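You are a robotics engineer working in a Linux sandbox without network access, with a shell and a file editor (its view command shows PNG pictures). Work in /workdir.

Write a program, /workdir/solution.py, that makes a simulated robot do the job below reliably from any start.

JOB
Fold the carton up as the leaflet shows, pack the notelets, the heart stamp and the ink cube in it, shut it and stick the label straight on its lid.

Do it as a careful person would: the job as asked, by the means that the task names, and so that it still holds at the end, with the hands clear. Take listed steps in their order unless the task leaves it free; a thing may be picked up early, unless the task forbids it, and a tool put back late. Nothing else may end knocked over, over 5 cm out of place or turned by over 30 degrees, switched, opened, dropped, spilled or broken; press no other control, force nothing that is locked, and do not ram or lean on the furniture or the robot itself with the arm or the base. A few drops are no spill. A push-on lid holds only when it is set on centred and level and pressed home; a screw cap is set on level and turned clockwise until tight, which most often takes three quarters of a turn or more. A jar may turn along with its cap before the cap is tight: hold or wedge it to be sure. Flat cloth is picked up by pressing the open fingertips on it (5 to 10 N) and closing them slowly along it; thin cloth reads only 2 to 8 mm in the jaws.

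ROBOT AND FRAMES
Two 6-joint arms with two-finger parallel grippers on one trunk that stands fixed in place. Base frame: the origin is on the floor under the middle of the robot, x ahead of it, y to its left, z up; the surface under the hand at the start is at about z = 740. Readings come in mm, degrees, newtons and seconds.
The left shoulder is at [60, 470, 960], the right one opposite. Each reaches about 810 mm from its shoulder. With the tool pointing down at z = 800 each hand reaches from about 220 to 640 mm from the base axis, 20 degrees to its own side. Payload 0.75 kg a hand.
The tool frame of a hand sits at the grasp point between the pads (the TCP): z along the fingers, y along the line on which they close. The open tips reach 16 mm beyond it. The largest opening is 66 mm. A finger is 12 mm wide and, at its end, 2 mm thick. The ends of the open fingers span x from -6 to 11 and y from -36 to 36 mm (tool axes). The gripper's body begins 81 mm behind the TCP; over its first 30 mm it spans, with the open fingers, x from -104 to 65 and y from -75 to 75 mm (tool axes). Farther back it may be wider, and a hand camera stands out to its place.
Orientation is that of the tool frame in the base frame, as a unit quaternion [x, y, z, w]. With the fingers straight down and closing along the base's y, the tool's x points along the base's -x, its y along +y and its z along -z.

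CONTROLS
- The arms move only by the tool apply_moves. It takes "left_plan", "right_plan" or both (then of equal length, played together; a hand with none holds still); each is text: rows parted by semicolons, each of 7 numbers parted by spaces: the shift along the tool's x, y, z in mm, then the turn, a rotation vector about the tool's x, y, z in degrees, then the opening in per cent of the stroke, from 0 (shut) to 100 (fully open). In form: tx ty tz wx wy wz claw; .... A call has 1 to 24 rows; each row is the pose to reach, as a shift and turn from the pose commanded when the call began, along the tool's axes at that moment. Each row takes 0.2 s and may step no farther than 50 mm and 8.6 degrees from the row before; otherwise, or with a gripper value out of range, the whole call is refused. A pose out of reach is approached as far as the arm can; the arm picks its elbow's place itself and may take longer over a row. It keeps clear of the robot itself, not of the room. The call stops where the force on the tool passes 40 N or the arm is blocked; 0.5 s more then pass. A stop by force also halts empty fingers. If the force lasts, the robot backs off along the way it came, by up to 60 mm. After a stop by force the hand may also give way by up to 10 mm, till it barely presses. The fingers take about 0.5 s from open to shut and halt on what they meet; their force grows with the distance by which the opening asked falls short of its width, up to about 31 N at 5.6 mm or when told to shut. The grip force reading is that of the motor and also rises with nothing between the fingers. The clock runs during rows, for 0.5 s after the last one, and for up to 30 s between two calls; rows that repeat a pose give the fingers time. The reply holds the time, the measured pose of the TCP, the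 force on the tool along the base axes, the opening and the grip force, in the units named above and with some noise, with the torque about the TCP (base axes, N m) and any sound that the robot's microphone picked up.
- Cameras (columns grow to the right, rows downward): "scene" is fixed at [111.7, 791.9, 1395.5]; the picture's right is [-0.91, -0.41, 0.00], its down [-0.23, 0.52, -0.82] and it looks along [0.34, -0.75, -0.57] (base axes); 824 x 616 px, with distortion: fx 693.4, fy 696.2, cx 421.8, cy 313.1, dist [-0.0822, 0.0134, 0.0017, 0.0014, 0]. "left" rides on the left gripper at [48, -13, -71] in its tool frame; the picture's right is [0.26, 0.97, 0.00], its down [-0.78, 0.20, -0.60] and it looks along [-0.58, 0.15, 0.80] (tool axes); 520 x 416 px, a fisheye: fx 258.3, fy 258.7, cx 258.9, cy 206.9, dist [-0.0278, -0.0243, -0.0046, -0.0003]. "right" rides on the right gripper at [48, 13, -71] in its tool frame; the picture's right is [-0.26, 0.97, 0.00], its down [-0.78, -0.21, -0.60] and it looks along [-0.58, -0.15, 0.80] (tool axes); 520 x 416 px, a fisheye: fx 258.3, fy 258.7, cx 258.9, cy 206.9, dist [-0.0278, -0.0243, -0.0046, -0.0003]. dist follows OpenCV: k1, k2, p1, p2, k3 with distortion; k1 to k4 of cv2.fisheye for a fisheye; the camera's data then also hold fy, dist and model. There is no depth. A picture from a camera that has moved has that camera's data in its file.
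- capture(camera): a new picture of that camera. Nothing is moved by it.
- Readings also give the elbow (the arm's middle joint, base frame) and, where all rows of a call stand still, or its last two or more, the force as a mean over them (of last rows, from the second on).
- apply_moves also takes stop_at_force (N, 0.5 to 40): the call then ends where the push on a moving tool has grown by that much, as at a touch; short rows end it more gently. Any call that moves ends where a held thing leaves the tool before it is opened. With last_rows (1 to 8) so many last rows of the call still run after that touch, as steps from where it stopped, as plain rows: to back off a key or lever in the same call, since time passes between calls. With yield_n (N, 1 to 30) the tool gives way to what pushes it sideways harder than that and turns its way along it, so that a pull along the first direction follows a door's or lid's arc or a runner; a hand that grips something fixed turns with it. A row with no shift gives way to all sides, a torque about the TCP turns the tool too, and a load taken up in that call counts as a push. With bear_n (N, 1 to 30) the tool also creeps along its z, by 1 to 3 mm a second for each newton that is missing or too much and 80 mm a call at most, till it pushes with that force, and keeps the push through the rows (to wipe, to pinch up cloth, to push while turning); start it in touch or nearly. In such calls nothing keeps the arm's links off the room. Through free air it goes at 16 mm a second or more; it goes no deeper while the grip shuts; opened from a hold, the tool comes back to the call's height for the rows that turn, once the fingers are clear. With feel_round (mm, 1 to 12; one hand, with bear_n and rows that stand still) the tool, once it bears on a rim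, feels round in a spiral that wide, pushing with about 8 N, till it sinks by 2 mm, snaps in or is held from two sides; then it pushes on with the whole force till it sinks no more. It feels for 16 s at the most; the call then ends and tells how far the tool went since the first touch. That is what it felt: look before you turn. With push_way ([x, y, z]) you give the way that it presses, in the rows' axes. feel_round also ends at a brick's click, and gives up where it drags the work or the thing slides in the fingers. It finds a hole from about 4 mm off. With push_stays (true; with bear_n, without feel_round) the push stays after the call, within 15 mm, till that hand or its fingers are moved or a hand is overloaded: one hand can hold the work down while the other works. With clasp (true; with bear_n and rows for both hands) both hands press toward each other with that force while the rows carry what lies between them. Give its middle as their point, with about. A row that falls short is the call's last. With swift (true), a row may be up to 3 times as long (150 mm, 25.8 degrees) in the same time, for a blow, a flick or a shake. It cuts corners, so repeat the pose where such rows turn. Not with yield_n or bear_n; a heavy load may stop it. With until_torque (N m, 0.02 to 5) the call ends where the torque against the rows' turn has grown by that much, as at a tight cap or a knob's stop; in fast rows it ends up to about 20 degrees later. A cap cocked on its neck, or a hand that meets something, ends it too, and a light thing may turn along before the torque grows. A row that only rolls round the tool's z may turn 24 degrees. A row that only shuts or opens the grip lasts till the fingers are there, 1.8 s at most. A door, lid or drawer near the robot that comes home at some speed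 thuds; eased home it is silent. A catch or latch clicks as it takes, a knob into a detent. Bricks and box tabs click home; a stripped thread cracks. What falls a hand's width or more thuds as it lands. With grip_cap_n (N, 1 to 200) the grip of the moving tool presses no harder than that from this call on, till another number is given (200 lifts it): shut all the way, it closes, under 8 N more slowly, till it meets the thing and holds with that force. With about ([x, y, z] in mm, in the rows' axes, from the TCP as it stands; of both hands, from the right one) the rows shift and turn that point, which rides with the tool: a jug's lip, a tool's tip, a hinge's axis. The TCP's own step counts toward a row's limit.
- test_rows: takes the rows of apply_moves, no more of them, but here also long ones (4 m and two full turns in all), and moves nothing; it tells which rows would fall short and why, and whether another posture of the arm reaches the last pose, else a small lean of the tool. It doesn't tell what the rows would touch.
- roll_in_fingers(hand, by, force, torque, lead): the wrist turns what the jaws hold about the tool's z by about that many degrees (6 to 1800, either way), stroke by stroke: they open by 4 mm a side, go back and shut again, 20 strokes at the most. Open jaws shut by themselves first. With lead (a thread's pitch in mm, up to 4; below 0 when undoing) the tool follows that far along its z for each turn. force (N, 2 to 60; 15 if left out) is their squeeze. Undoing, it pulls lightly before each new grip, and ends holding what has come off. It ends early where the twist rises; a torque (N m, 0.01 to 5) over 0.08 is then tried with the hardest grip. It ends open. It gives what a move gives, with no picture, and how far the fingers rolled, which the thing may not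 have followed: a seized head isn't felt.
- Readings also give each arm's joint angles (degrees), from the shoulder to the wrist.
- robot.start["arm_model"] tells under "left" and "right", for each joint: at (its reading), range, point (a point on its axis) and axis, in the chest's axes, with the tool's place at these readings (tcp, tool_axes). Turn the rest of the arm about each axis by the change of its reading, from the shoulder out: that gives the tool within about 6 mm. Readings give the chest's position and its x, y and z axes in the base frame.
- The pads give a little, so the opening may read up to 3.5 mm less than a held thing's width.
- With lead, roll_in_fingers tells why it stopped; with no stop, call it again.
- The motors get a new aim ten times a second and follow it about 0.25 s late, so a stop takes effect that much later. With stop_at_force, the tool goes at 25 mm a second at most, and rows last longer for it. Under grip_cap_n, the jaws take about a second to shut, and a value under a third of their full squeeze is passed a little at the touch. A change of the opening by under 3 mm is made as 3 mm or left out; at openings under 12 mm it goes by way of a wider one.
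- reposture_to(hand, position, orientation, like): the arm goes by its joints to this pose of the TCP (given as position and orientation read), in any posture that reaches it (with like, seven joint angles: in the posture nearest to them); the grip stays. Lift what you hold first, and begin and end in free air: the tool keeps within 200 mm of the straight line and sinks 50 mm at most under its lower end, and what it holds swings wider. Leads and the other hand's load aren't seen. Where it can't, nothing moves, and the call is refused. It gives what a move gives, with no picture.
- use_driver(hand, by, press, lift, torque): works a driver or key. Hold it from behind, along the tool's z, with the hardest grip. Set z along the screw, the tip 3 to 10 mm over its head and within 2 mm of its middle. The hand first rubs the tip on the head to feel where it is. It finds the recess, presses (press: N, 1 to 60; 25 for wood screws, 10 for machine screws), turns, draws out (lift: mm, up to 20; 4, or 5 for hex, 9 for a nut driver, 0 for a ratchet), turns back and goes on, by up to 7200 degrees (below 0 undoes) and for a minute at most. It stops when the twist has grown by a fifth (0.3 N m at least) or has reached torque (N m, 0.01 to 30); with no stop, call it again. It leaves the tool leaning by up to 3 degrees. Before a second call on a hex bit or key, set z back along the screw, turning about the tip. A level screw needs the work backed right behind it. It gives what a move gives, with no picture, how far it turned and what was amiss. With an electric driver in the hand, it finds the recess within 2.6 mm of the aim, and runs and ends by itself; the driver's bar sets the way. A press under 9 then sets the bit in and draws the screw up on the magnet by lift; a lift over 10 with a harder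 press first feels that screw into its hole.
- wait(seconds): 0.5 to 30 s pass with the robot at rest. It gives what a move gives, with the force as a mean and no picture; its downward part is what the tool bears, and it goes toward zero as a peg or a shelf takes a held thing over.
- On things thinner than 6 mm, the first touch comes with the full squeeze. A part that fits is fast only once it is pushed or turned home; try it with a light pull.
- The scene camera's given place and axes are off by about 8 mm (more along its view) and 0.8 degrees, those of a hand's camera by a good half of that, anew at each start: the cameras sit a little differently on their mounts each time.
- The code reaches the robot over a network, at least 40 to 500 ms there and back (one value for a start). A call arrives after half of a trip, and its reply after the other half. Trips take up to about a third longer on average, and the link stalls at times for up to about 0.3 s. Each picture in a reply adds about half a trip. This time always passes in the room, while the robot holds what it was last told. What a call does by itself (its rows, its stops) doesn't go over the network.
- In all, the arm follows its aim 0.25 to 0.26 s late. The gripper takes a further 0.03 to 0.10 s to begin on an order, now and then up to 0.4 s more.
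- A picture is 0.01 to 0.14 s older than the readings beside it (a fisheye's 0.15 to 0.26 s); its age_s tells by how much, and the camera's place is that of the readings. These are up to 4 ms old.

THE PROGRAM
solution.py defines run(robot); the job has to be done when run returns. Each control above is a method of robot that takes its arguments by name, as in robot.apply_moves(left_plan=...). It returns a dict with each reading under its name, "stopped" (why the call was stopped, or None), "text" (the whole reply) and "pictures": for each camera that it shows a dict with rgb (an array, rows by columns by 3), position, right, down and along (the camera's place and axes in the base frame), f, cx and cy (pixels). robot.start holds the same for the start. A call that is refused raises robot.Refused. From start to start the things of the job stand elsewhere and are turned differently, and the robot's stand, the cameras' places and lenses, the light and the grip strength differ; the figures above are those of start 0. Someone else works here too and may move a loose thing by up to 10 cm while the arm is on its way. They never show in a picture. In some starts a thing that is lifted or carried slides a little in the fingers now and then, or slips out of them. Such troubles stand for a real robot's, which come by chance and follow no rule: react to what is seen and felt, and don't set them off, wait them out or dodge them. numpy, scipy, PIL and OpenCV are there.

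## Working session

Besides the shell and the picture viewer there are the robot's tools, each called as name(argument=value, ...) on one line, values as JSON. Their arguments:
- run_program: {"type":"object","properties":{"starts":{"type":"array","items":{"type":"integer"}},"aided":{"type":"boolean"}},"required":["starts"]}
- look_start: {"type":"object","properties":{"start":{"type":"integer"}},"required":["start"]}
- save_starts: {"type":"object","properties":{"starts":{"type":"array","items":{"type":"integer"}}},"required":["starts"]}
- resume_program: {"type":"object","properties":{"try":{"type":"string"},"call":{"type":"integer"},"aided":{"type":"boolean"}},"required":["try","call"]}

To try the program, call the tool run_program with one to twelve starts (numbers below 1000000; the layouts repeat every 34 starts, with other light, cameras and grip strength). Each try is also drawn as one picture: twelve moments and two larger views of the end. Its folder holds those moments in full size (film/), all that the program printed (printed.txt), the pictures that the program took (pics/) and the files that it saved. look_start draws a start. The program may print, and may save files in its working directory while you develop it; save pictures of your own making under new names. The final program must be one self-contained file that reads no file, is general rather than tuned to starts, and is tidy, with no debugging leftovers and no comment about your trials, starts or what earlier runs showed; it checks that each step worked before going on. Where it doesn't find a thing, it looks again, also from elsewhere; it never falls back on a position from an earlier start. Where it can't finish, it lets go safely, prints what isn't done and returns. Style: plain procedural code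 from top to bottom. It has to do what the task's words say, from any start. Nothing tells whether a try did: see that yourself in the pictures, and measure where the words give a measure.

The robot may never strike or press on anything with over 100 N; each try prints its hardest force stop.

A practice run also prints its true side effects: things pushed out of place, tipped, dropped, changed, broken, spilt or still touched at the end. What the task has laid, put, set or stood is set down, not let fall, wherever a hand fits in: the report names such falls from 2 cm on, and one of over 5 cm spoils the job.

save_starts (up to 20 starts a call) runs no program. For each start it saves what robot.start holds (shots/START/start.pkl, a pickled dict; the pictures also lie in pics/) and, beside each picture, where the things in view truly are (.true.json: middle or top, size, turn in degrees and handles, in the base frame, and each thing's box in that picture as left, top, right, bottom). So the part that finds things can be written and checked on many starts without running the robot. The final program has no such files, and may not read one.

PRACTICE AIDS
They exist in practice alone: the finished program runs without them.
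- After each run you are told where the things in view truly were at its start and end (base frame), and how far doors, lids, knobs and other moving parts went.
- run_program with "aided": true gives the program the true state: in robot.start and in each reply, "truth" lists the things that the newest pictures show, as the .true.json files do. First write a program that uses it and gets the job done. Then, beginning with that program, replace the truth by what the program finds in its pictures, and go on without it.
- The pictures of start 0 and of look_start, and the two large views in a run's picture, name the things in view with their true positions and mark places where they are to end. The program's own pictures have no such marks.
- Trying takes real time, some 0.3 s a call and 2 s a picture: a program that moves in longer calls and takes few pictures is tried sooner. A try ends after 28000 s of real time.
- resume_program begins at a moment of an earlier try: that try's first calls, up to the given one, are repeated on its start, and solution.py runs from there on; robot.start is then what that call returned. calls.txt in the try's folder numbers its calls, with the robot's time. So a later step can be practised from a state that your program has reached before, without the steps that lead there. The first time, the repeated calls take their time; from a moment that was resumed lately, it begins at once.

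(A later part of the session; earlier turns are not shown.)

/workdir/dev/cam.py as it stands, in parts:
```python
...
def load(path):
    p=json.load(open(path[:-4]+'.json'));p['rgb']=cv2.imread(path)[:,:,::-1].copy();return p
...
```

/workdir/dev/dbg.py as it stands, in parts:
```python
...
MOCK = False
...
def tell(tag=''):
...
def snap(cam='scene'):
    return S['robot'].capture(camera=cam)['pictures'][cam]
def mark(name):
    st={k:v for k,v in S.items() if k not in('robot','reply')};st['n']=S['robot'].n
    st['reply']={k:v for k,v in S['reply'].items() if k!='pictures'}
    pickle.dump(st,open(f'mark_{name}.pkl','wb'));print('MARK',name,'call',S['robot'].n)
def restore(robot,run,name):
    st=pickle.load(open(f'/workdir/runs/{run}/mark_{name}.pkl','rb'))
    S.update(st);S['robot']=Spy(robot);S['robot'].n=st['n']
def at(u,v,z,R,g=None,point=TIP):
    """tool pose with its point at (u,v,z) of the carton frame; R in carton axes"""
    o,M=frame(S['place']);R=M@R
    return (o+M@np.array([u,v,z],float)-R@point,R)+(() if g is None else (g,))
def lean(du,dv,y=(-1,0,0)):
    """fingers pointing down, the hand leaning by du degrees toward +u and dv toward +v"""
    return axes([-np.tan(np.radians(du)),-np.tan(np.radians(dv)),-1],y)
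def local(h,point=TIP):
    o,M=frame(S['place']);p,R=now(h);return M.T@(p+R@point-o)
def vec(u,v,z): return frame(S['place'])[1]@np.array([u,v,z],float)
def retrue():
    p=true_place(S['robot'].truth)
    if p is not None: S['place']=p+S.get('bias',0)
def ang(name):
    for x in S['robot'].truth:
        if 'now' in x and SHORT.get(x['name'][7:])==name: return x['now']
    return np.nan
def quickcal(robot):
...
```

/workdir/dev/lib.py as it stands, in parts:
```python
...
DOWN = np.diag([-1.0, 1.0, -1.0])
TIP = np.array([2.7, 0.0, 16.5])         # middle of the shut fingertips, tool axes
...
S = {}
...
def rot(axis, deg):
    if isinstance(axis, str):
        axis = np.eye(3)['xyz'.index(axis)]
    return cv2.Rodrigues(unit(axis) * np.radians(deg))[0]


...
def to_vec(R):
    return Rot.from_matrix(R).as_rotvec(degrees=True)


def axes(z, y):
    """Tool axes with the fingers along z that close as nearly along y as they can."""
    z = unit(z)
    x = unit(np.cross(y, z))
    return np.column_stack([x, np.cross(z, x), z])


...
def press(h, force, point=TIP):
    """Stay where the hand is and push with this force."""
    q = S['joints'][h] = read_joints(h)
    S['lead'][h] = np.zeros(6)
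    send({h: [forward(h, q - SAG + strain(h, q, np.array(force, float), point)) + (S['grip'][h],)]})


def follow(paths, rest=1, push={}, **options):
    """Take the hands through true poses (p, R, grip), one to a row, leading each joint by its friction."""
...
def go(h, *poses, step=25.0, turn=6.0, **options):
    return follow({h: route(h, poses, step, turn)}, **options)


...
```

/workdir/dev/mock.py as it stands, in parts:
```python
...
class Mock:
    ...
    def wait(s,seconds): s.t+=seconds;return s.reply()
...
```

View /tmp/m.png

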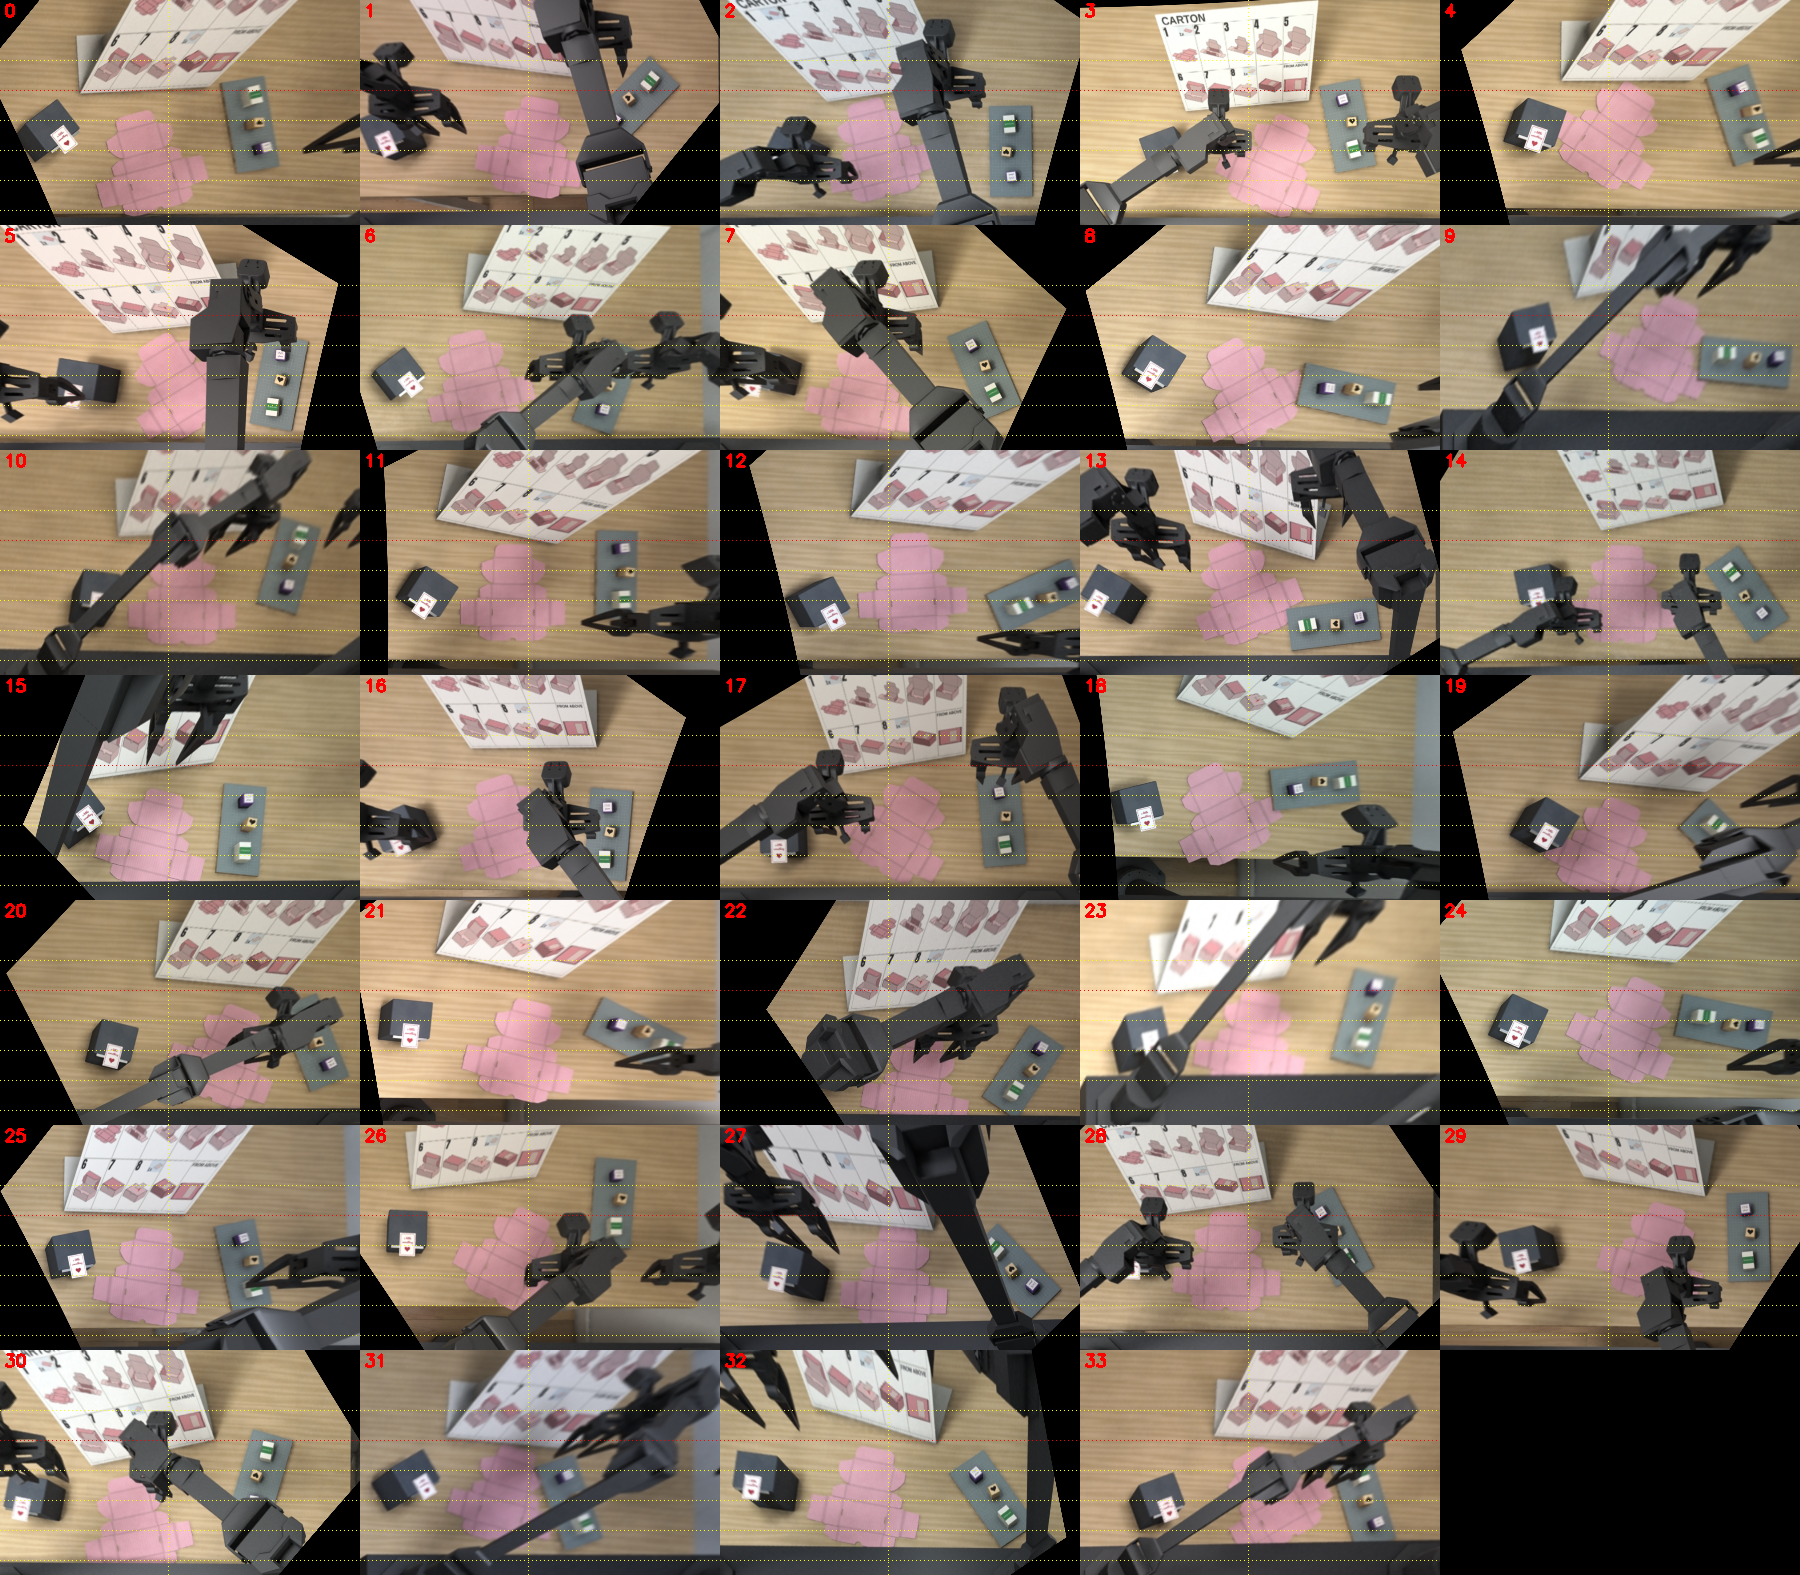

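```bash
cd /workdir/dev; cat >> prim.py <<'E'
def hold(h,u,v,R,g=0,F=18):
    go(h,at(u,v,90,R,g),at(u,v,12,R),step=35,turn=7);go(h,at(u,v,2.5,R),step=4,rest=0)
    press(h,[0,0,-F])
E
cat > e8.py <<'E'
def run(robot):
    if MOCK: quickcal(robot)
    else: restore(robot,'013_start11','p'); retrue()
    R=lean(15,-5,(0,-1,0))
    go('right',at(120,-60,120,R,0),step=35,turn=7)
    hold('left',-45,20,lean(-35,5,(0,1,0)))
    P=np.array([2.7,-2,16.5]);u=40
    def pose(a,r=38,f=0):
        return at(u,-46-r*np.cos(np.radians(a)),1+r*np.sin(np.radians(a)),R,0,P)
    go('right',at(u,-100,50,R,0,P),at(u,-100,3,R,0,P),turn=7)
    push={'right':(vec(0,3,0),P)}
    go('right',at(u,-89,3,R,0,P),step=4,push=push,rest=0);tell('touch')
    go('right',at(u,-84,17,R,0,P),step=4,push=push,rest=0);tell('lifted')
    a=30
    for peak in (60,90,110,125,140):
        follow({'right':[pose(x) for x in np.arange(a+10,peak,10)]+[pose(peak)]},rest=1);top=ang('F');tell('peak %d'%peak)
        snap('right')
        a=max(20,peak-70)
        follow({'right':[pose(x) for x in np.arange(peak-10,a-.1,-10)]},rest=0)
        tell('rest');retrue()
    S['robot'].wait(seconds=10);tell('waited')
    go('right',pose(a,90));snap('right');tell()
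    mark('p')
E
cat lib.py dbg.py prim.py e8.py > ../solution.py; python3 mock.py 11 2>&1 | tail -1 | cut -c1-200
```

```text
start 11 time 90 calls 44
```

resume_program(try="013_start11", call=91, aided=true)

```text
start 11: the program ran to its end; ended at 173 s after 25 calls; force stops 0; side effects: stationery box is still touched; picture: runs/015_start11/film.png
truly, at the start (base frame, mm): carton middle [362.0, 33.0, 741.0], turned -90.0 degrees; notelets middle [407.0, -319.0, 755.0], turned -87.0 degrees; carton inside top [366.0, 33.0, 742.0], turned -90.0 degrees; heart stamp middle [497.0, -330.0, 757.0], turned -98.0 degrees; ink cube middle [577.0, -316.0, 755.0], turned -85.0 degrees; label middle [378.0, 384.0, 815.0], turned -123.0 degrees; carton left outer wall middle [362.0, 134.0, 741.0], turned to -0.0 degrees (shut 90.0, open 0.0); carton left front ear middle [292.0, 126.0, 741.0], turned to -0.0 degrees (shut 90.0, open 0.0); carton left wall top middle [362.0, 162.0, 741.0], turned to -0.0 degrees (shut 90.0, open 0.0); carton front wall middle [291.0, 33.0, 741.0], turned to 0.0 degrees (shut 90.0, open 0.0); carton left inner wall middle [362.0, 188.0, 741.0], turned to -0.0 degrees (shut 90.0, open 0.0); carton left back ear middle [431.0, 126.0, 741.0], turned to 0.0 degrees (shut 90.0, open 0.0); carton back wall middle [433.0, 33.0, 741.0], turned to -0.0 degrees (shut 90.0, open 0.0); carton right front ear middle [292.0, -60.0, 741.0], turned to -0.0 degrees (shut 90.0, open 0.0); carton left lid wing middle [504.0, 119.0, 741.0], turned to 0.0 degrees (shut 90.0, open 0.0); carton right outer wall middle [362.0, -68.0, 741.0], turned to -0.0 degrees (shut 90.0, open 0.0)
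truly, at the end (base frame, mm): carton middle [362.0, 35.0, 741.0], turned -90.0 degrees; notelets middle [407.0, -319.0, 755.0], turned -87.0 degrees; carton inside top [366.0, 35.0, 742.0], turned -90.0 degrees; heart stamp middle [497.0, -330.0, 757.0], turned -98.0 degrees; ink cube middle [577.0, -316.0, 755.0], turned -85.0 degrees; label middle [378.0, 384.0, 815.0], turned -123.0 degrees; carton left outer wall middle [362.0, 136.0, 741.0], turned to 0.1 degrees (shut 90.0, open 0.0); carton left back ear middle [431.0, 128.0, 741.0], turned to 0.0 degrees (shut 90.0, open 0.0); carton back wall middle [433.0, 35.0, 741.0], turned to 0.0 degrees (shut 90.0, open 0.0); carton left wall top middle [361.0, 163.0, 741.0], turned to -0.0 degrees (shut 90.0, open 0.0); carton front wall middle [292.0, 34.0, 746.0], turned to 11.0 degrees (shut 90.0, open 0.0); carton left front ear middle [293.0, 127.0, 745.0], turned to -0.0 degrees (shut 90.0, open 0.0); carton right front ear middle [294.0, -59.0, 746.0], turned to 0.4 degrees (shut 90.0, open 0.0); carton left inner wall middle [361.0, 190.0, 741.0], turned to -0.1 degrees (shut 90.0, open 0.0); carton left lid wing middle [504.0, 122.0, 741.0], turned to 0.0 degrees (shut 90.0, open 0.0); carton lid middle [503.0, 36.0, 741.0], turned to -0.0 degrees (shut 90.0, open 0.0)
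truly, parts that move: carton left outer wall turns from 90 (shut) to 0 (open) degrees: -0 at the start, -0 to 0.1 on the way, 0.1 at the end; carton left front ear turns from 90 (shut) to 0 (open) degrees: -0 at the start, -0 to -0 on the way, -0 at the end; carton left wall top turns from 90 (shut) to 0 (open) degrees: -0 at the start, -0 to -0 on the way, -0 at the end; carton front wall turns from 90 (shut) to 0 (open) degrees: 0 at the start, 0 to 14.9 on the way, 11 at the end; carton left inner wall turns from 90 (shut) to 0 (open) degrees: -0 at the start, -0.1 to -0 on the way, -0.1 at the end; carton left back ear turns from 90 (shut) to 0 (open) degrees: 0 at the start, 0 to 0 on the way, 0 at the end; carton back wall turns from 90 (shut) to 0 (open) degrees: -0 at the start, -0 to -0 on the way, 0 at the end; carton right front ear turns from 90 (shut) to 0 (open) degrees: -0 at the start, -0 to 0.4 on the way, 0.4 at the end
HALT right None [('right hand out of reach, approached as far as the arm can', "row 7 (row 7: the arm would meet the robot's body; short by 16.0 mm and 0.0 degrees)")]
[97] touch | F=3 Rout=1 Rtop=1 | [362  35 741] -90 t0 | L[-43.4  21.4   3.5] e[-0.2  0.5 -1.2] w0 R[ 42.7 -78.5   4.3] e[ 2.7 12.5  1.5] w0
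[98] lifted | F=11 Rout=1 Rtop=1 | [362  35 741] -90 t0 | L[-43.4  21.4   3.5] e[-0.2  0.5 -1.2] w0 R[ 44.9 -72.   13.8] e[ 4.9 14.  -3.1] w0
[99] peak 60 | F=11 Rout=1 Rtop=1 | [362  35 741] -90 t0 | L[-43.4  21.4   3.5] e[-0.2  0.5 -1.2] w0 R[ 40.3 -69.8  30. ] e[ 0.4 -2.8 -3.8] w0
[101] rest | F=11 Rout=1 Rtop=1 | [362  35 741] -90 t0 | L[-43.4  21.4   3.5] e[-0.2  0.5 -1.2] w0 R[ 40.1 -85.   12.1] e[ 0.1 -1.3 -1.8] w0
[102] peak 90 | F=11 Rout=1 Rtop=1 | [362  35 741] -90 t0 | L[-43.5  21.3   3.5] e[-0.2  0.5 -1.2] w0 R[ 39.6 -51.8  37.6] e[-0.4 -3.8 -1.3] w0
[104] rest | F=11 Rout=1 Rtop=1 | [362  35 741] -90 t0 | L[-43.5  21.3   3.5] e[-0.2  0.5 -1.2] w0 R[ 40.2 -83.8  12.4] e[ 0.3 -0.1 -1.5] w0
[105] peak 110 | F=11 Rout=1 Rtop=1 | [362  35 741] -90 t0 | L[-43.3  21.3   3.5] e[-0.2  0.5 -1.2] w0 R[ 38.5 -38.5  35.2] e[-1.5 -3.5 -1.3] w0
[107] rest | F=11 Rout=1 Rtop=1 | [362  35 741] -90 t0 | L[-43.4  21.3   3.5] e[-0.3  0.5 -1.2] w0 R[ 40.6 -79.6  22.8] e[ 0.6 -2.5 -2.4] w0
[108] peak 125 | F=11 Rout=1 Rtop=1 | [362  35 741] -90 t0 | L[-43.4  21.3   3.5] e[-0.3  0.5 -1.2] w0 R[ 38.1 -29.8  29.5] e[-1.9 -3.6 -2.4] w0
[110] rest | F=11 Rout=1 Rtop=1 | [362  35 741] -90 t0 | L[-43.4  21.3   3.5] e[-0.3  0.5 -1.2] w0 R[ 40.4 -72.1  28.1] e[ 0.5 -2.4 -3.9] w0
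[111] peak 140 | F=11 Rout=1 Rtop=1 | [362  35 741] -90 t0 | L[-43.4  21.3   3.5] e[-0.3  0.5 -1.2] w0 R[ 37.4 -21.6  23.3] e[-2.5 -2.7 -1.9] w0
[113] rest | F=11 Rout=1 Rtop=1 | [362  35 741] -90 t0 | L[-43.4  21.3   3.5] e[-0.3  0.5 -1.2] w0 R[ 41.  -64.2  31.1] e[ 1.  -3.3 -5.4] w0
[114] waited | F=11 Rout=1 Rtop=1 | [362  35 741] -90 t0 | L[-43.4  21.3   3.5] e[-0.3  0.5 -1.2] w0 R[ 41.  -64.2  31.1] e[ 1.  -3.3 -5.4] w0
[116]  | F=11 | [362  35 741] -90 t0 | L[-43.5  21.2   3.5] e[-0.4  0.4 -1.2] w0 R[ 40.9 -80.9  79.1] e[ 1.  -2.1 -6.3] w0
MARK p call 116
```

```bash
cd /workdir/dev; cat > e9.py <<'E'
import re
def probe(h,poses,g):
    p0,R0=S['command'][h]
    plan='; '.join(' '.join('%.3f'%v for v in np.r_[R0.T@(p-p0),to_vec(R0.T@R),g]) for p,R in poses)
    return S['robot'].test_rows(**{h+'_plan':plan})
def run(robot):
    restore(robot,'013_start11','p'); retrue()
    go('left',([300,330,1000],DOWN),step=40,turn=7)
    go('right',([350,-200,900],DOWN),step=40,turn=7)
    out=[]
    for g in (0,100):
      for yaw in (0,-45,45,90,135):
        for lx,ly in ((0,0),(-15,0),(-30,0),(0,-35),(-20,-35)):
            R=axes([-np.tan(np.radians(lx)),-np.tan(np.radians(ly)),-1],rot('z',yaw)@[0,1,0])
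            poses=[(np.array([380,-200,z])-R@TIP,R) for z in (850,742)]+[(np.array([x,-200,742])-R@TIP,R) for x in np.arange(350,139,-10)]
            r=probe('right',poses,g)
            out.append((g,yaw,lx,ly,R,{k:v for k,v in r.items() if k not in('truth','pictures')}))
    pickle.dump(out,open('probe.pkl','wb'))
    print(out[0][-1])
E
cat lib.py dbg.py prim.py e9.py > ../solution.py
```

```text
(no output)
```

resume_program(try="013_start11", call=91)

```text
start 11: the program crashed; ended at 126 s after 0 calls; force stops 0; side effects: none; picture: runs/016_start11/film.png
truly, at the start (base frame, mm): carton middle [362.0, 33.0, 741.0], turned -90.0 degrees; notelets middle [407.0, -319.0, 755.0], turned -87.0 degrees; carton inside top [366.0, 33.0, 742.0], turned -90.0 degrees; heart stamp middle [497.0, -330.0, 757.0], turned -98.0 degrees; ink cube middle [577.0, -316.0, 755.0], turned -85.0 degrees; label middle [378.0, 384.0, 815.0], turned -123.0 degrees; carton left outer wall middle [362.0, 134.0, 741.0], turned to -0.0 degrees (shut 90.0, open 0.0); carton left front ear middle [292.0, 126.0, 741.0], turned to -0.0 degrees (shut 90.0, open 0.0); carton left wall top middle [362.0, 162.0, 741.0], turned to -0.0 degrees (shut 90.0, open 0.0); carton front wall middle [291.0, 33.0, 741.0], turned to 0.0 degrees (shut 90.0, open 0.0); carton left inner wall middle [362.0, 188.0, 741.0], turned to -0.0 degrees (shut 90.0, open 0.0); carton left back ear middle [431.0, 126.0, 741.0], turned to 0.0 degrees (shut 90.0, open 0.0); carton back wall middle [433.0, 33.0, 741.0], turned to -0.0 degrees (shut 90.0, open 0.0); carton right front ear middle [292.0, -60.0, 741.0], turned to -0.0 degrees (shut 90.0, open 0.0); carton left lid wing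 middle [504.0, 119.0, 741.0], turned to 0.0 degrees (shut 90.0, open 0.0); carton right outer wall middle [362.0, -68.0, 741.0], turned to -0.0 degrees (shut 90.0, open 0.0)
truly, at the end (base frame, mm): carton middle [362.0, 35.0, 741.0], turned -90.0 degrees; notelets middle [407.0, -319.0, 755.0], turned -87.0 degrees; carton inside top [366.0, 35.0, 742.0], turned -90.0 degrees; heart stamp middle [497.0, -330.0, 757.0], turned -98.0 degrees; ink cube middle [577.0, -316.0, 755.0], turned -85.0 degrees; label middle [378.0, 384.0, 815.0], turned -123.0 degrees; carton front wall middle [293.0, 34.0, 747.0], turned to 14.9 degrees (shut 90.0, open 0.0); carton right front ear middle [295.0, -59.0, 747.0], turned to 0.4 degrees (shut 90.0, open 0.0); carton right outer wall middle [363.0, -66.0, 741.0], turned to 0.8 degrees (shut 90.0, open 0.0); carton right wall top middle [363.0, -94.0, 742.0], turned to 0.9 degrees (shut 90.0, open 0.0); carton left front ear middle [293.0, 127.0, 747.0], turned to -0.0 degrees (shut 90.0, open 0.0); carton right inner wall middle [363.0, -120.0, 746.0], turned to 8.8 degrees (shut 90.0, open 0.0); carton back wall middle [433.0, 35.0, 741.0], turned to 0.0 degrees (shut 90.0, open 0.0); carton right back ear middle [432.0, -58.0, 741.0], turned to 1.2 degrees (shut 90.0, open 0.0); carton left outer wall middle [362.0, 136.0, 741.0], turned to 0.1 degrees (shut 90.0, open 0.0); carton left wall top middle [362.0, 163.0, 741.0], turned to -0.0 degrees (shut 90.0, open 0.0)
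truly, parts that move: carton left outer wall turns from 90 (shut) to 0 (open) degrees: -0 at the start, -0 to 0.1 on the way, 0.1 at the end; carton left front ear turns from 90 (shut) to 0 (open) degrees: -0 at the start, -0 to -0 on the way, -0 at the end; carton left wall top turns from 90 (shut) to 0 (open) degrees: -0 at the start, -0 to -0 on the way, -0 at the end; carton front wall turns from 90 (shut) to 0 (open) degrees: 0 at the start, 0 to 14.9 on the way, 14.9 at the end; carton left inner wall turns from 90 (shut) to 0 (open) degrees: -0 at the start, -0 to -0 on the way, -0 at the end; carton left back ear turns from 90 (shut) to 0 (open) degrees: 0 at the start, 0 to 0 on the way, 0 at the end; carton back wall turns from 90 (shut) to 0 (open) degrees: -0 at the start, -0 to -0 on the way, 0 at the end; carton right front ear turns from 90 (shut) to 0 (open) degrees: -0 at the start, -0 to 0.4 on the way, 0.4 at the end
Traceback (most recent call last):
  File "solution.py", line 494, in run
    restore(robot,'013_start11','p'); retrue()
                                      ~~~~~~^^
  File "solution.py", line 430, in retrue
    p=true_place(S['robot'].truth)
  File "solution.py", line 375, in true_place
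    T={t['name']:t for t in truth}
                            ^^^^^
TypeError: 'NoneType' object is not iterable
```

```bash
cd /workdir/dev; sed -i "s/; retrue()$//" e9.py; cat lib.py dbg.py prim.py e9.py > ../solution.py
```

```text
(no output)
```

resume_program(try="013_start11", call=91)

```text
start 11: the program ran to its end; ended at 136 s after 52 calls; force stops 0; side effects: none; picture: runs/017_start11/film.png
truly, at the start (base frame, mm): carton middle [362.0, 33.0, 741.0], turned -90.0 degrees; notelets middle [407.0, -319.0, 755.0], turned -87.0 degrees; carton inside top [366.0, 33.0, 742.0], turned -90.0 degrees; heart stamp middle [497.0, -330.0, 757.0], turned -98.0 degrees; ink cube middle [577.0, -316.0, 755.0], turned -85.0 degrees; label middle [378.0, 384.0, 815.0], turned -123.0 degrees; carton left outer wall middle [362.0, 134.0, 741.0], turned to -0.0 degrees (shut 90.0, open 0.0); carton left front ear middle [292.0, 126.0, 741.0], turned to -0.0 degrees (shut 90.0, open 0.0); carton left wall top middle [362.0, 162.0, 741.0], turned to -0.0 degrees (shut 90.0, open 0.0); carton front wall middle [291.0, 33.0, 741.0], turned to 0.0 degrees (shut 90.0, open 0.0); carton left inner wall middle [362.0, 188.0, 741.0], turned to -0.0 degrees (shut 90.0, open 0.0); carton left back ear middle [431.0, 126.0, 741.0], turned to 0.0 degrees (shut 90.0, open 0.0); carton back wall middle [433.0, 33.0, 741.0], turned to -0.0 degrees (shut 90.0, open 0.0); carton right front ear middle [292.0, -60.0, 741.0], turned to -0.0 degrees (shut 90.0, open 0.0); carton left lid wing middle [504.0, 119.0, 741.0], turned to 0.0 degrees (shut 90.0, open 0.0); carton right outer wall middle [362.0, -68.0, 741.0], turned to -0.0 degrees (shut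 90.0, open 0.0)
truly, at the end (base frame, mm): carton middle [362.0, 35.0, 741.0], turned -90.0 degrees; notelets middle [407.0, -319.0, 755.0], turned -87.0 degrees; carton inside top [366.0, 35.0, 742.0], turned -90.0 degrees; heart stamp middle [497.0, -330.0, 757.0], turned -98.0 degrees; ink cube middle [577.0, -316.0, 755.0], turned -85.0 degrees; label middle [378.0, 384.0, 815.0], turned -123.0 degrees; carton right inner wall middle [363.0, -120.0, 746.0], turned to 8.8 degrees (shut 90.0, open 0.0); carton right wall top middle [363.0, -94.0, 742.0], turned to 0.9 degrees (shut 90.0, open 0.0); carton right outer wall middle [363.0, -66.0, 741.0], turned to 0.8 degrees (shut 90.0, open 0.0); carton right front ear middle [295.0, -59.0, 747.0], turned to 0.4 degrees (shut 90.0, open 0.0); carton right back ear middle [432.0, -58.0, 741.0], turned to 1.2 degrees (shut 90.0, open 0.0); gift box parts board middle [492.0, -320.0, 743.0], turned -91.0 degrees; label feeder middle [418.0, 358.0, 777.0], turned -123.0 degrees; carton right lid wing middle [505.0, -50.0, 741.0], turned to 0.5 degrees (shut 90.0, open 0.0); carton front wall middle [293.0, 34.0, 747.0], turned to 14.9 degrees (shut 90.0, open 0.0); carton back wall middle [433.0, 35.0, 741.0], turned to 0.0 degrees (shut 90.0, open 0.0)
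truly, parts that move: carton left outer wall turns from 90 (shut) to 0 (open) degrees: -0 at the start, -0 to 0.1 on the way, 0.1 at the end; carton left front ear turns from 90 (shut) to 0 (open) degrees: -0 at the start, -0 to -0 on the way, -0 at the end; carton left wall top turns from 90 (shut) to 0 (open) degrees: -0 at the start, -0 to -0 on the way, -0 at the end; carton front wall turns from 90 (shut) to 0 (open) degrees: 0 at the start, 0 to 14.9 on the way, 14.9 at the end; carton left inner wall turns from 90 (shut) to 0 (open) degrees: -0 at the start, -0 to -0 on the way, -0 at the end; carton left back ear turns from 90 (shut) to 0 (open) degrees: 0 at the start, 0 to 0 on the way, 0 at the end; carton back wall turns from 90 (shut) to 0 (open) degrees: -0 at the start, -0 to -0 on the way, 0 at the end; carton right front ear turns from 90 (shut) to 0 (open) degrees: -0 at the start, -0 to 0.4 on the way, 0.4 at the end
{'stopped': None, 'text': "right hand would fall short: row 16, 17, 18, 19, 20, 21, 22, 23, 24 (row 16: the arm would meet the robot's body; short by 9.0 mm and 0.0 degrees; no clear posture reaches the last pose from here)", 'right hand would fall short': "row 16, 17, 18, 19, 20, 21, 22, 23, 24 (row 16: the arm would meet the robot's body; short by 9.0 mm and 0.0 degrees; no clear posture reaches the last pose from here)"}
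```

```bash
cd /workdir/dev; python3 - <<'E'
import pickle,re,numpy as np
np.set_printoptions(precision=2,suppress=True)
for g,yaw,lx,ly,R,r in pickle.load(open('/workdir/runs/017_start11/probe.pkl','rb')):
    m=re.search(r'\(row (\d+): ([^;]*); short by ([\d.]+) mm and ([\d.]+)',r['text'])
    if not m: print(g,yaw,lx,ly,r['text']);continue
    row=int(m[1]);x=350-10*(row-3)
    print(g,yaw,lx,ly,'x of tip',x,'short',m[3],m[4],m[2][-12:],'| -x in tool axes',-R[0])
E
python3 - <<'E'
import pickle,numpy as np
s=pickle.load(open('/workdir/shots/11/start.pkl','rb'));print(s['arm_model']['right'])
E
```

```text
0 0 0 0 x of tip 220 short 9.0 0.0 robot's body | -x in tool axes [ 1. -0.  0.]
0 0 -15 0 x of tip 250 short 12.0 0.0 robot's body | -x in tool axes [ 0.97 -0.   -0.26]
0 0 -30 0 x of tip 270 short 9.0 0.0 robot's body | -x in tool axes [ 0.87 -0.   -0.5 ]
0 0 0 -35 x of tip 230 short 7.0 0.0 robot's body | -x in tool axes [ 1. -0.  0.]
0 0 -20 -35 x of tip 260 short 5.0 0.0 robot's body | -x in tool axes [ 0.94  0.19 -0.29]
0 -45 0 0 x of tip 230 short 5.0 0.0 robot's body | -x in tool axes [ 0.71 -0.71  0.  ]
0 -45 -15 0 x of tip 250 short 12.0 0.0 robot's body | -x in tool axes [ 0.69 -0.67 -0.26]
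0 -45 -30 0 x of tip 280 short 4.0 0.0 robot's body | -x in tool axes [ 0.65 -0.57 -0.5 ]
0 -45 0 -35 x of tip 230 short 11.0 0.0 robot's body | -x in tool axes [ 0.63 -0.77  0.  ]
0 -45 -20 -35 x of tip 260 short 6.0 0.0 robot's body | -x in tool axes [ 0.69 -0.67 -0.29]
0 45 0 0 x of tip 230 short 5.0 0.0 robot's body | -x in tool axes [0.71 0.71 0.  ]
0 45 -15 0 x of tip 250 short 11.0 0.0 robot's body | -x in tool axes [ 0.69  0.67 -0.26]
0 45 -30 0 x of tip 280 short 4.0 0.0 robot's body | -x in tool axes [ 0.65  0.57 -0.5 ]
0 45 0 -35 x of tip 230 short 7.0 0.0 robot's body | -x in tool axes [0.63 0.77 0.  ]
0 45 -20 -35 x of tip 260 short 11.0 0.0 robot's body | -x in tool axes [ 0.57  0.77 -0.29]
0 90 0 0 x of tip 230 short 7.0 0.0 robot's body | -x in tool axes [0. 1. 0.]
0 90 -15 0 x of tip 270 short 7.0 0.0 robot's body | -x in tool axes [ 0.    0.97 -0.26]
0 90 -30 0 x of tip 290 short 7.0 0.0 robot's body | -x in tool axes [ 0.    0.87 -0.5 ]
0 90 0 -35 x of tip 240 short 11.0 0.0 robot's body | -x in tool axes [0. 1. 0.]
0 90 -20 -35 x of tip 350 short 12.0 1.0 he shoulder) | -x in tool axes [ 0.    0.96 -0.29]
0 135 0 0 x of tip 230 short 11.0 0.0 robot's body | -x in tool axes [-0.71  0.71  0.  ]
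0 135 -15 0 x of tip 280 short 11.0 0.0 robot's body | -x in tool axes [-0.69  0.67 -0.26]
0 135 -30 0 x of tip 320 short 9.0 0.0 robot's body | -x in tool axes [-0.65  0.57 -0.5 ]
0 135 0 -35 x of tip 320 short 12.0 1.0 he shoulder) | -x in tool axes [-0.63  0.77  0.  ]
0 135 -20 -35 x of tip 360 short 84.0 0.0 he shoulder) | -x in tool axes [-0.69  0.67 -0.29]
100 0 0 0 x of tip 220 short 9.0 0.0 robot's body | -x in tool axes [ 1. -0.  0.]
100 0 -15 0 x of tip 250 short 12.0 0.0 robot's body | -x in tool axes [ 0.97 -0.   -0.26]
100 0 -30 0 x of tip 270 short 9.0 0.0 robot's body | -x in tool axes [ 0.87 -0.   -0.5 ]
100 0 0 -35 x of tip 230 short 7.0 0.0 robot's body | -x in tool axes [ 1. -0.  0.]
100 0 -20 -35 x of tip 260 short 5.0 0.0 robot's body | -x in tool axes [ 0.94  0.19 -0.29]
100 -45 0 0 x of tip 230 short 5.0 0.0 robot's body | -x in tool axes [ 0.71 -0.71  0.  ]
100 -45 -15 0 x of tip 250 short 12.0 0.0 robot's body | -x in tool axes [ 0.69 -0.67 -0.26]
100 -45 -30 0 x of tip 280 short 4.0 0.0 robot's body | -x in tool axes [ 0.65 -0.57 -0.5 ]
100 -45 0 -35 x of tip 230 short 11.0 0.0 robot's body | -x in tool axes [ 0.63 -0.77  0.  ]
100 -45 -20 -35 x of tip 260 short 6.0 0.0 robot's body | -x in tool axes [ 0.69 -0.67 -0.29]
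100 45 0 0 x of tip 230 short 5.0 0.0 robot's body | -x in tool axes [0.71 0.71 0.  ]
100 45 -15 0 x of tip 250 short 11.0 0.0 robot's body | -x in tool axes [ 0.69  0.67 -0.26]
100 45 -30 0 x of tip 280 short 4.0 0.0 robot's body | -x in tool axes [ 0.65  0.57 -0.5 ]
100 45 0 -35 x of tip 230 short 7.0 0.0 robot's body | -x in tool axes [0.63 0.77 0.  ]
100 45 -20 -35 x of tip 260 short 11.0 0.0 robot's body | -x in tool axes [ 0.57  0.77 -0.29]
100 90 0 0 x of tip 230 short 7.0 0.0 robot's body | -x in tool axes [0. 1. 0.]
100 90 -15 0 x of tip 270 short 7.0 0.0 robot's body | -x in tool axes [ 0.    0.97 -0.26]
100 90 -30 0 x of tip 290 short 7.0 0.0 robot's body | -x in tool axes [ 0.    0.87 -0.5 ]
100 90 0 -35 x of tip 240 short 11.0 0.0 robot's body | -x in tool axes [0. 1. 0.]
100 90 -20 -35 x of tip 350 short 12.0 1.0 he shoulder) | -x in tool axes [ 0.    0.96 -0.29]
100 135 0 0 x of tip 230 short 11.0 0.0 robot's body | -x in tool axes [-0.71  0.71  0.  ]
100 135 -15 0 x of tip 280 short 11.0 0.0 robot's body | -x in tool axes [-0.69  0.67 -0.26]
100 135 -30 0 x of tip 320 short 9.0 0.0 robot's body | -x in tool axes [-0.65  0.57 -0.5 ]
100 135 0 -35 x of tip 320 short 12.0 1.0 he shoulder) | -x in tool axes [-0.63  0.77  0.  ]
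100 135 -20 -35 x of tip 360 short 84.0 0.0 he shoulder) | -x in tool axes [-0.69  0.67 -0.29]
{'at': [41.31, 9.68, 0.0, 79.82, -0.03, 91.41, 41.04], 'range': [[-175.0, 175.0], [-104.0, 70.0], [0.0, 0.0], [2.0, 178.0], [-175.0, 175.0], [-105.0, 126.0], [-175.0, 175.0]], 'point': [[60.0, -470.0, -48.1], [60.0, -470.0, 0.0], [60.0, -470.0, 0.0], [142.0, -398.0, 285.7], [292.2, -265.9, 287.5], [367.3, -199.9, 288.3], [366.1, -201.1, 183.6]], 'axis': [[0.0, 0.0, 1.0], [-0.6601, 0.7512, 0.0], [0.0, 0.0, 0.0], [-0.6601, 0.7512, 0.0], [0.7512, 0.6601, 0.0088], [-0.6601, 0.7512, -0.0005], [-0.0116, -0.0108, -0.9999]], 'slides': [False, False, False, False, False, False, False], 'tcp': [365.1, -202.1, 88.6], 'tool_axes': [[-0.9999, -0.0038, 0.0108], [-0.0039, 0.9999, -0.0108], [-0.0108, -0.0108, -0.9999]]}
```

```bash
cd /workdir/dev; cat > e8.py <<'E'
def run(robot):
    if MOCK: quickcal(robot)
    else: restore(robot,'013_start11','p'); retrue()
    R=lean(10,-3,(0,-1,0))
    go('right',at(120,-60,120,R,100),step=35,turn=7)
    hold('left',-50,20,lean(-38,5,(0,1,0)))
    P=np.array([2.7,33,16.5]);u=40
    def pose(a,r=38,f=0):
        return at(u,-46-r*np.cos(np.radians(a)),1+r*np.sin(np.radians(a)),R,100,P)
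    go('right',at(u,-102,50,R,100,P),at(u,-102,4,R,100,P),turn=7)
    push={'right':(vec(0,3,0),P)}
    go('right',at(u,-93,4,R,100,P),step=4,push=push,rest=0);tell('touch')
    for a in (25,35,45,55):
        go('right',at(u,-46-49.5*np.cos(np.radians(a)),49.5*np.sin(np.radians(a))-9,R,100,P),step=5,push=push,rest=0);tell('lift %d'%a)
    a=65
    for peak in (90,110,125,140):
        follow({'right':[pose(x) for x in np.arange(a+10,peak,10)]+[pose(peak)]},rest=1);tell('peak %d'%peak)
        snap('right')
        a=max(40,peak-60)
        follow({'right':[pose(x) for x in np.arange(peak-10,a-.1,-10)]},rest=0)
        tell('rest');retrue()
    S['robot'].wait(seconds=10);tell('waited')
    go('right',pose(a,90));snap('right');tell()
    mark('p')
E
cat lib.py dbg.py prim.py e8.py > ../solution.py; python3 mock.py 11 2>&1 | tail -1 | cut -c1-200
```

```text
start 11 time 87 calls 44
```

resume_program(try="013_start11", call=91, aided=true)

```text
start 11: the program ran to its end; ended at 170 s after 25 calls; force stops 0; side effects: stationery box is still touched; picture: runs/018_start11/film.png
truly, at the start (base frame, mm): carton middle [362.0, 33.0, 741.0], turned -90.0 degrees; notelets middle [407.0, -319.0, 755.0], turned -87.0 degrees; carton inside top [366.0, 33.0, 742.0], turned -90.0 degrees; heart stamp middle [497.0, -330.0, 757.0], turned -98.0 degrees; ink cube middle [577.0, -316.0, 755.0], turned -85.0 degrees; label middle [378.0, 384.0, 815.0], turned -123.0 degrees; carton left outer wall middle [362.0, 134.0, 741.0], turned to -0.0 degrees (shut 90.0, open 0.0); carton left front ear middle [292.0, 126.0, 741.0], turned to -0.0 degrees (shut 90.0, open 0.0); carton left wall top middle [362.0, 162.0, 741.0], turned to -0.0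 degrees (shut 90.0, open 0.0); carton front wall middle [291.0, 33.0, 741.0], turned to 0.0 degrees (shut 90.0, open 0.0); carton left inner wall middle [362.0, 188.0, 741.0], turned to -0.0 degrees (shut 90.0, open 0.0); carton left back ear middle [431.0, 126.0, 741.0], turned to 0.0 degrees (shut 90.0, open 0.0); carton back wall middle [433.0, 33.0, 741.0], turned to -0.0 degrees (shut 90.0, open 0.0); carton right front ear middle [292.0, -60.0, 741.0], turned to -0.0 degrees (shut 90.0, open 0.0); carton left lid wing middle [504.0, 119.0, 741.0], turned to 0.0 degrees (shut 90.0, open 0.0); carton right outer wall middle [362.0, -68.0, 741.0], turned to -0.0 degrees (shut 90.0, open 0.0)
truly, at the end (base frame, mm): carton middle [373.0, 36.0, 741.0], turned -84.0 degrees; carton inside top [377.0, 37.0, 742.0], turned -84.0 degrees; heart stamp middle [497.0, -330.0, 757.0], turned -98.0 degrees; ink cube middle [577.0, -316.0, 755.0], turned -85.0 degrees; label middle [378.0, 384.0, 815.0], turned -123.0 degrees; carton left outer wall middle [362.0, 137.0, 741.0], turned to 0.1 degrees (shut 90.0, open 0.0); carton left back ear middle [432.0, 136.0, 741.0], turned to 0.1 degrees (shut 90.0, open 0.0); carton back wall middle [443.0, 44.0, 741.0], turned to 0.1 degrees (shut 90.0, open 0.0); carton left wall top middle [360.0, 164.0, 741.0], turned to -0.0 degrees (shut 90.0, open 0.0); carton left front ear middle [305.0, 123.0, 761.0], turned to -0.0 degrees (shut 90.0, open 0.0); carton front wall middle [314.0, 30.0, 762.0], turned to 58.5 degrees (shut 90.0, open 0.0); carton left inner wall middle [357.0, 191.0, 741.0], turned to -0.0 degrees (shut 90.0, open 0.0); carton right front ear middle [325.0, -62.0, 761.0], turned to 0.4 degrees (shut 90.0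, open 0.0); carton left lid wing middle [505.0, 136.0, 741.0], turned to 0.0 degrees (shut 90.0, open 0.0); carton right outer wall middle [383.0, -64.0, 741.0], turned to 0.3 degrees (shut 90.0, open 0.0); carton lid middle [513.0, 51.0, 741.0], turned to -0.1 degrees (shut 90.0, open 0.0)
truly, parts that move: carton left outer wall turns from 90 (shut) to 0 (open) degrees: -0 at the start, -0 to 0.1 on the way, 0.1 at the end; carton left front ear turns from 90 (shut) to 0 (open) degrees: -0 at the start, -0 to -0 on the way, -0 at the end; carton left wall top turns from 90 (shut) to 0 (open) degrees: -0 at the start, -0 to -0 on the way, -0 at the end; carton front wall turns from 90 (shut) to 0 (open) degrees: 0 at the start, 0 to 110.2 on the way, 58.5 at the end; carton left inner wall turns from 90 (shut) to 0 (open) degrees: -0 at the start, -0 to -0 on the way, -0 at the end; carton left back ear turns from 90 (shut) to 0 (open) degrees: 0 at the start, 0 to 0.1 on the way, 0.1 at the end; carton back wall turns from 90 (shut) to 0 (open) degrees: -0 at the start, -0 to 0.2 on the way, 0.1 at the end; carton right front ear turns from 90 (shut) to 0 (open) degrees: -0 at the start, -0 to 0.4 on the way, 0.4 at the end
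[97] touch | F=15 Rtop=1 | [364  35 741] -89 t0 | L[-48.1  22.1   3.7] e[-0.6  0.6 -2. ] w0 R[ 43.2 -57.6   6.4] e[2.9 2.4 0.7] w66
[98] lift 25 | F=23 Rtop=1 | [364  35 741] -89 t0 | L[-48.2  22.2   3.7] e[-0.7  0.7 -2. ] w0 R[ 42.  -55.6  12.3] e[ 1.7  2.3 -1.3] w66
[99] lift 35 | F=32 Rtop=1 | [365  34 741] -88 t0 | L[-48.2  22.6   3.7] e[-0.7  1.1 -2. ] w0 R[ 42.6 -49.6  19.7] e[ 2.3  4.  -1.4] w66
[100] lift 45 | F=39 Rtop=1 | [366  34 741] -88 t0 | L[-48.2  22.6   3.7] e[-0.7  1.1 -2. ] w0 R[ 42.8 -46.   24.7] e[ 2.5  2.1 -2.9] w66
[101] lift 55 | F=50 Rtop=1 | [366  34 741] -87 t0 | L[-48.2  22.5   3.9] e[-0.8  1.  -1.8] w0 R[ 42.5 -39.1  31.2] e[ 2.2  2.4 -2. ] w66
[102] peak 90 | F=75 Rtop=1 | [366  34 741] -87 t0 | L[-48.4  22.5   3.9] e[-0.9  1.  -1.8] w0 R[ 37.  -20.4  41.7] e[-3.3 -7.4  1.1] w66
[104] rest | F=41 Rtop=1 | [366  34 741] -87 t0 | L[-48.2  22.5   3.9] e[-0.8  1.  -1.8] w0 R[ 40.7 -45.2  23.4] e[ 0.4 -3.1 -3.7] w66
[105] peak 110 | F=97 Rtop=1 | [366  34 741] -87 t0 | L[-48.2  20.8   3.9] e[-0.8  1.2 -1.8] w0 R[36.1 -8.  40.7] e[-4.2 -8.   2.3] w66
[107] rest | F=56 Rtop=1 | [366  34 741] -87 t0 | L[-48.2  20.8   3.9] e[-0.8  1.2 -1.8] w0 R[ 40.9 -39.5  28.8] e[ 0.6 -2.1 -2.9] w66
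[108] peak 125 | F=105 Rtop=1 | [369  35 741] -86 t0 | L[-49.5  22.8   3.7] e[-2.2  3.1 -2. ] w0 R[34.8 -0.2 39.6] e[-5.5 -8.9  5.8] w66
[110] rest | F=64 Rtop=1 | [369  35 741] -86 t0 | L[-49.4  22.5   3.8] e[-2.2  2.9 -1.9] w0 R[ 42.4 -31.   34.4] e[ 2.1 -1.9 -2.7] w66
[111] peak 140 | F=110 Rbe=1 | [372  37 741] -84 t0 | L[-50.1  23.    3.6] e[-4.1  5.6 -2.1] w0 R[30.   1.5 31.6] e[-10.3 -14.5   4.5] w66
[113] rest | F=73 Rtop=1 | [373  37 741] -84 t0 | L[-50.   22.7   3.7] e[-4.1  5.4 -2. ] w0 R[ 41.7 -22.   36.1] e[ 1.4 -2.3 -4. ] w66
[114] waited | F=73 Rtop=1 | [373  36 741] -84 t0 | L[-48.2  20.7   3.7] e[-3.9  5.5 -2. ] w0 R[ 42.1 -27.   36.1] e[ 1.4 -2.4 -4. ] w66
[116]  | F=58 | [373  36 741] -84 t0 | L[-48.1  20.6   3.7] e[-3.8  5.4 -2. ] w0 R[ 41.6 -29.9  89.1] e[ 1.3 -1.2 -2.2] w66
MARK p call 116
```

```bash
cd /workdir/dev; cat > e8.py <<'E'
def run(robot):
    if MOCK: quickcal(robot)
    else: restore(robot,'013_start11','p'); retrue()
    R=lean(10,-3,(0,-1,0))
    go('right',at(120,-60,120,R,100),step=35,turn=7)
    hold('left',-40,25,lean(-40,5,(0,1,0)),F=28)
    P=np.array([2.7,33,16.5]);u=40
    def pose(a,r=38):
        if a<62: return at(u,-46-49.5*np.cos(np.radians(a)),49.5*np.sin(np.radians(a))-9,R,100,P)
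        return at(u,-46-r*np.cos(np.radians(a)),1+r*np.sin(np.radians(a)),R,100,P)
    push={'right':(vec(0,2.2,0),P)}
    go('right',at(u,-102,50,R,100,P),at(u,-102,4,R,100,P),turn=7)
    rest=15
    for peak,wait in ((50,0),(50,12),(70,0),(70,12),(70,0),(90,0),(90,12),(110,0),(110,12),(135,0),(135,12),(160,0)):
        follow({'right':[pose(x) for x in np.arange(rest,peak,10)]+[pose(peak)]},rest=0,push=push);top=ang('F');e=local('right',P)
        if wait: S['robot'].wait(seconds=wait)
        top2=ang('F')
        p,Rw,g=pose(max(15,rest-3))
        follow({'right':[pose(x) for x in np.arange(peak-15,rest,-15)]+[(p+vec(0,-8,0),Rw,g)]},rest=0)
        rest=ang('F') if not MOCK else 20;retrue()
        print('peak %d wait %d: %.1f %.1f rest %.1f'%(peak,wait,top,top2,rest),e,S['place'])
        if not rest>10: rest=15
    go('right',at(u,-102,70,R,100,P));tell()
    S['robot'].wait(seconds=20);tell('waited')
    mark('p')
E
cat lib.py dbg.py prim.py e8.py > ../solution.py; python3 mock.py 11 2>&1 | tail -1 | cut -c1-200
```

```text
start 11 time 185 calls 55
```

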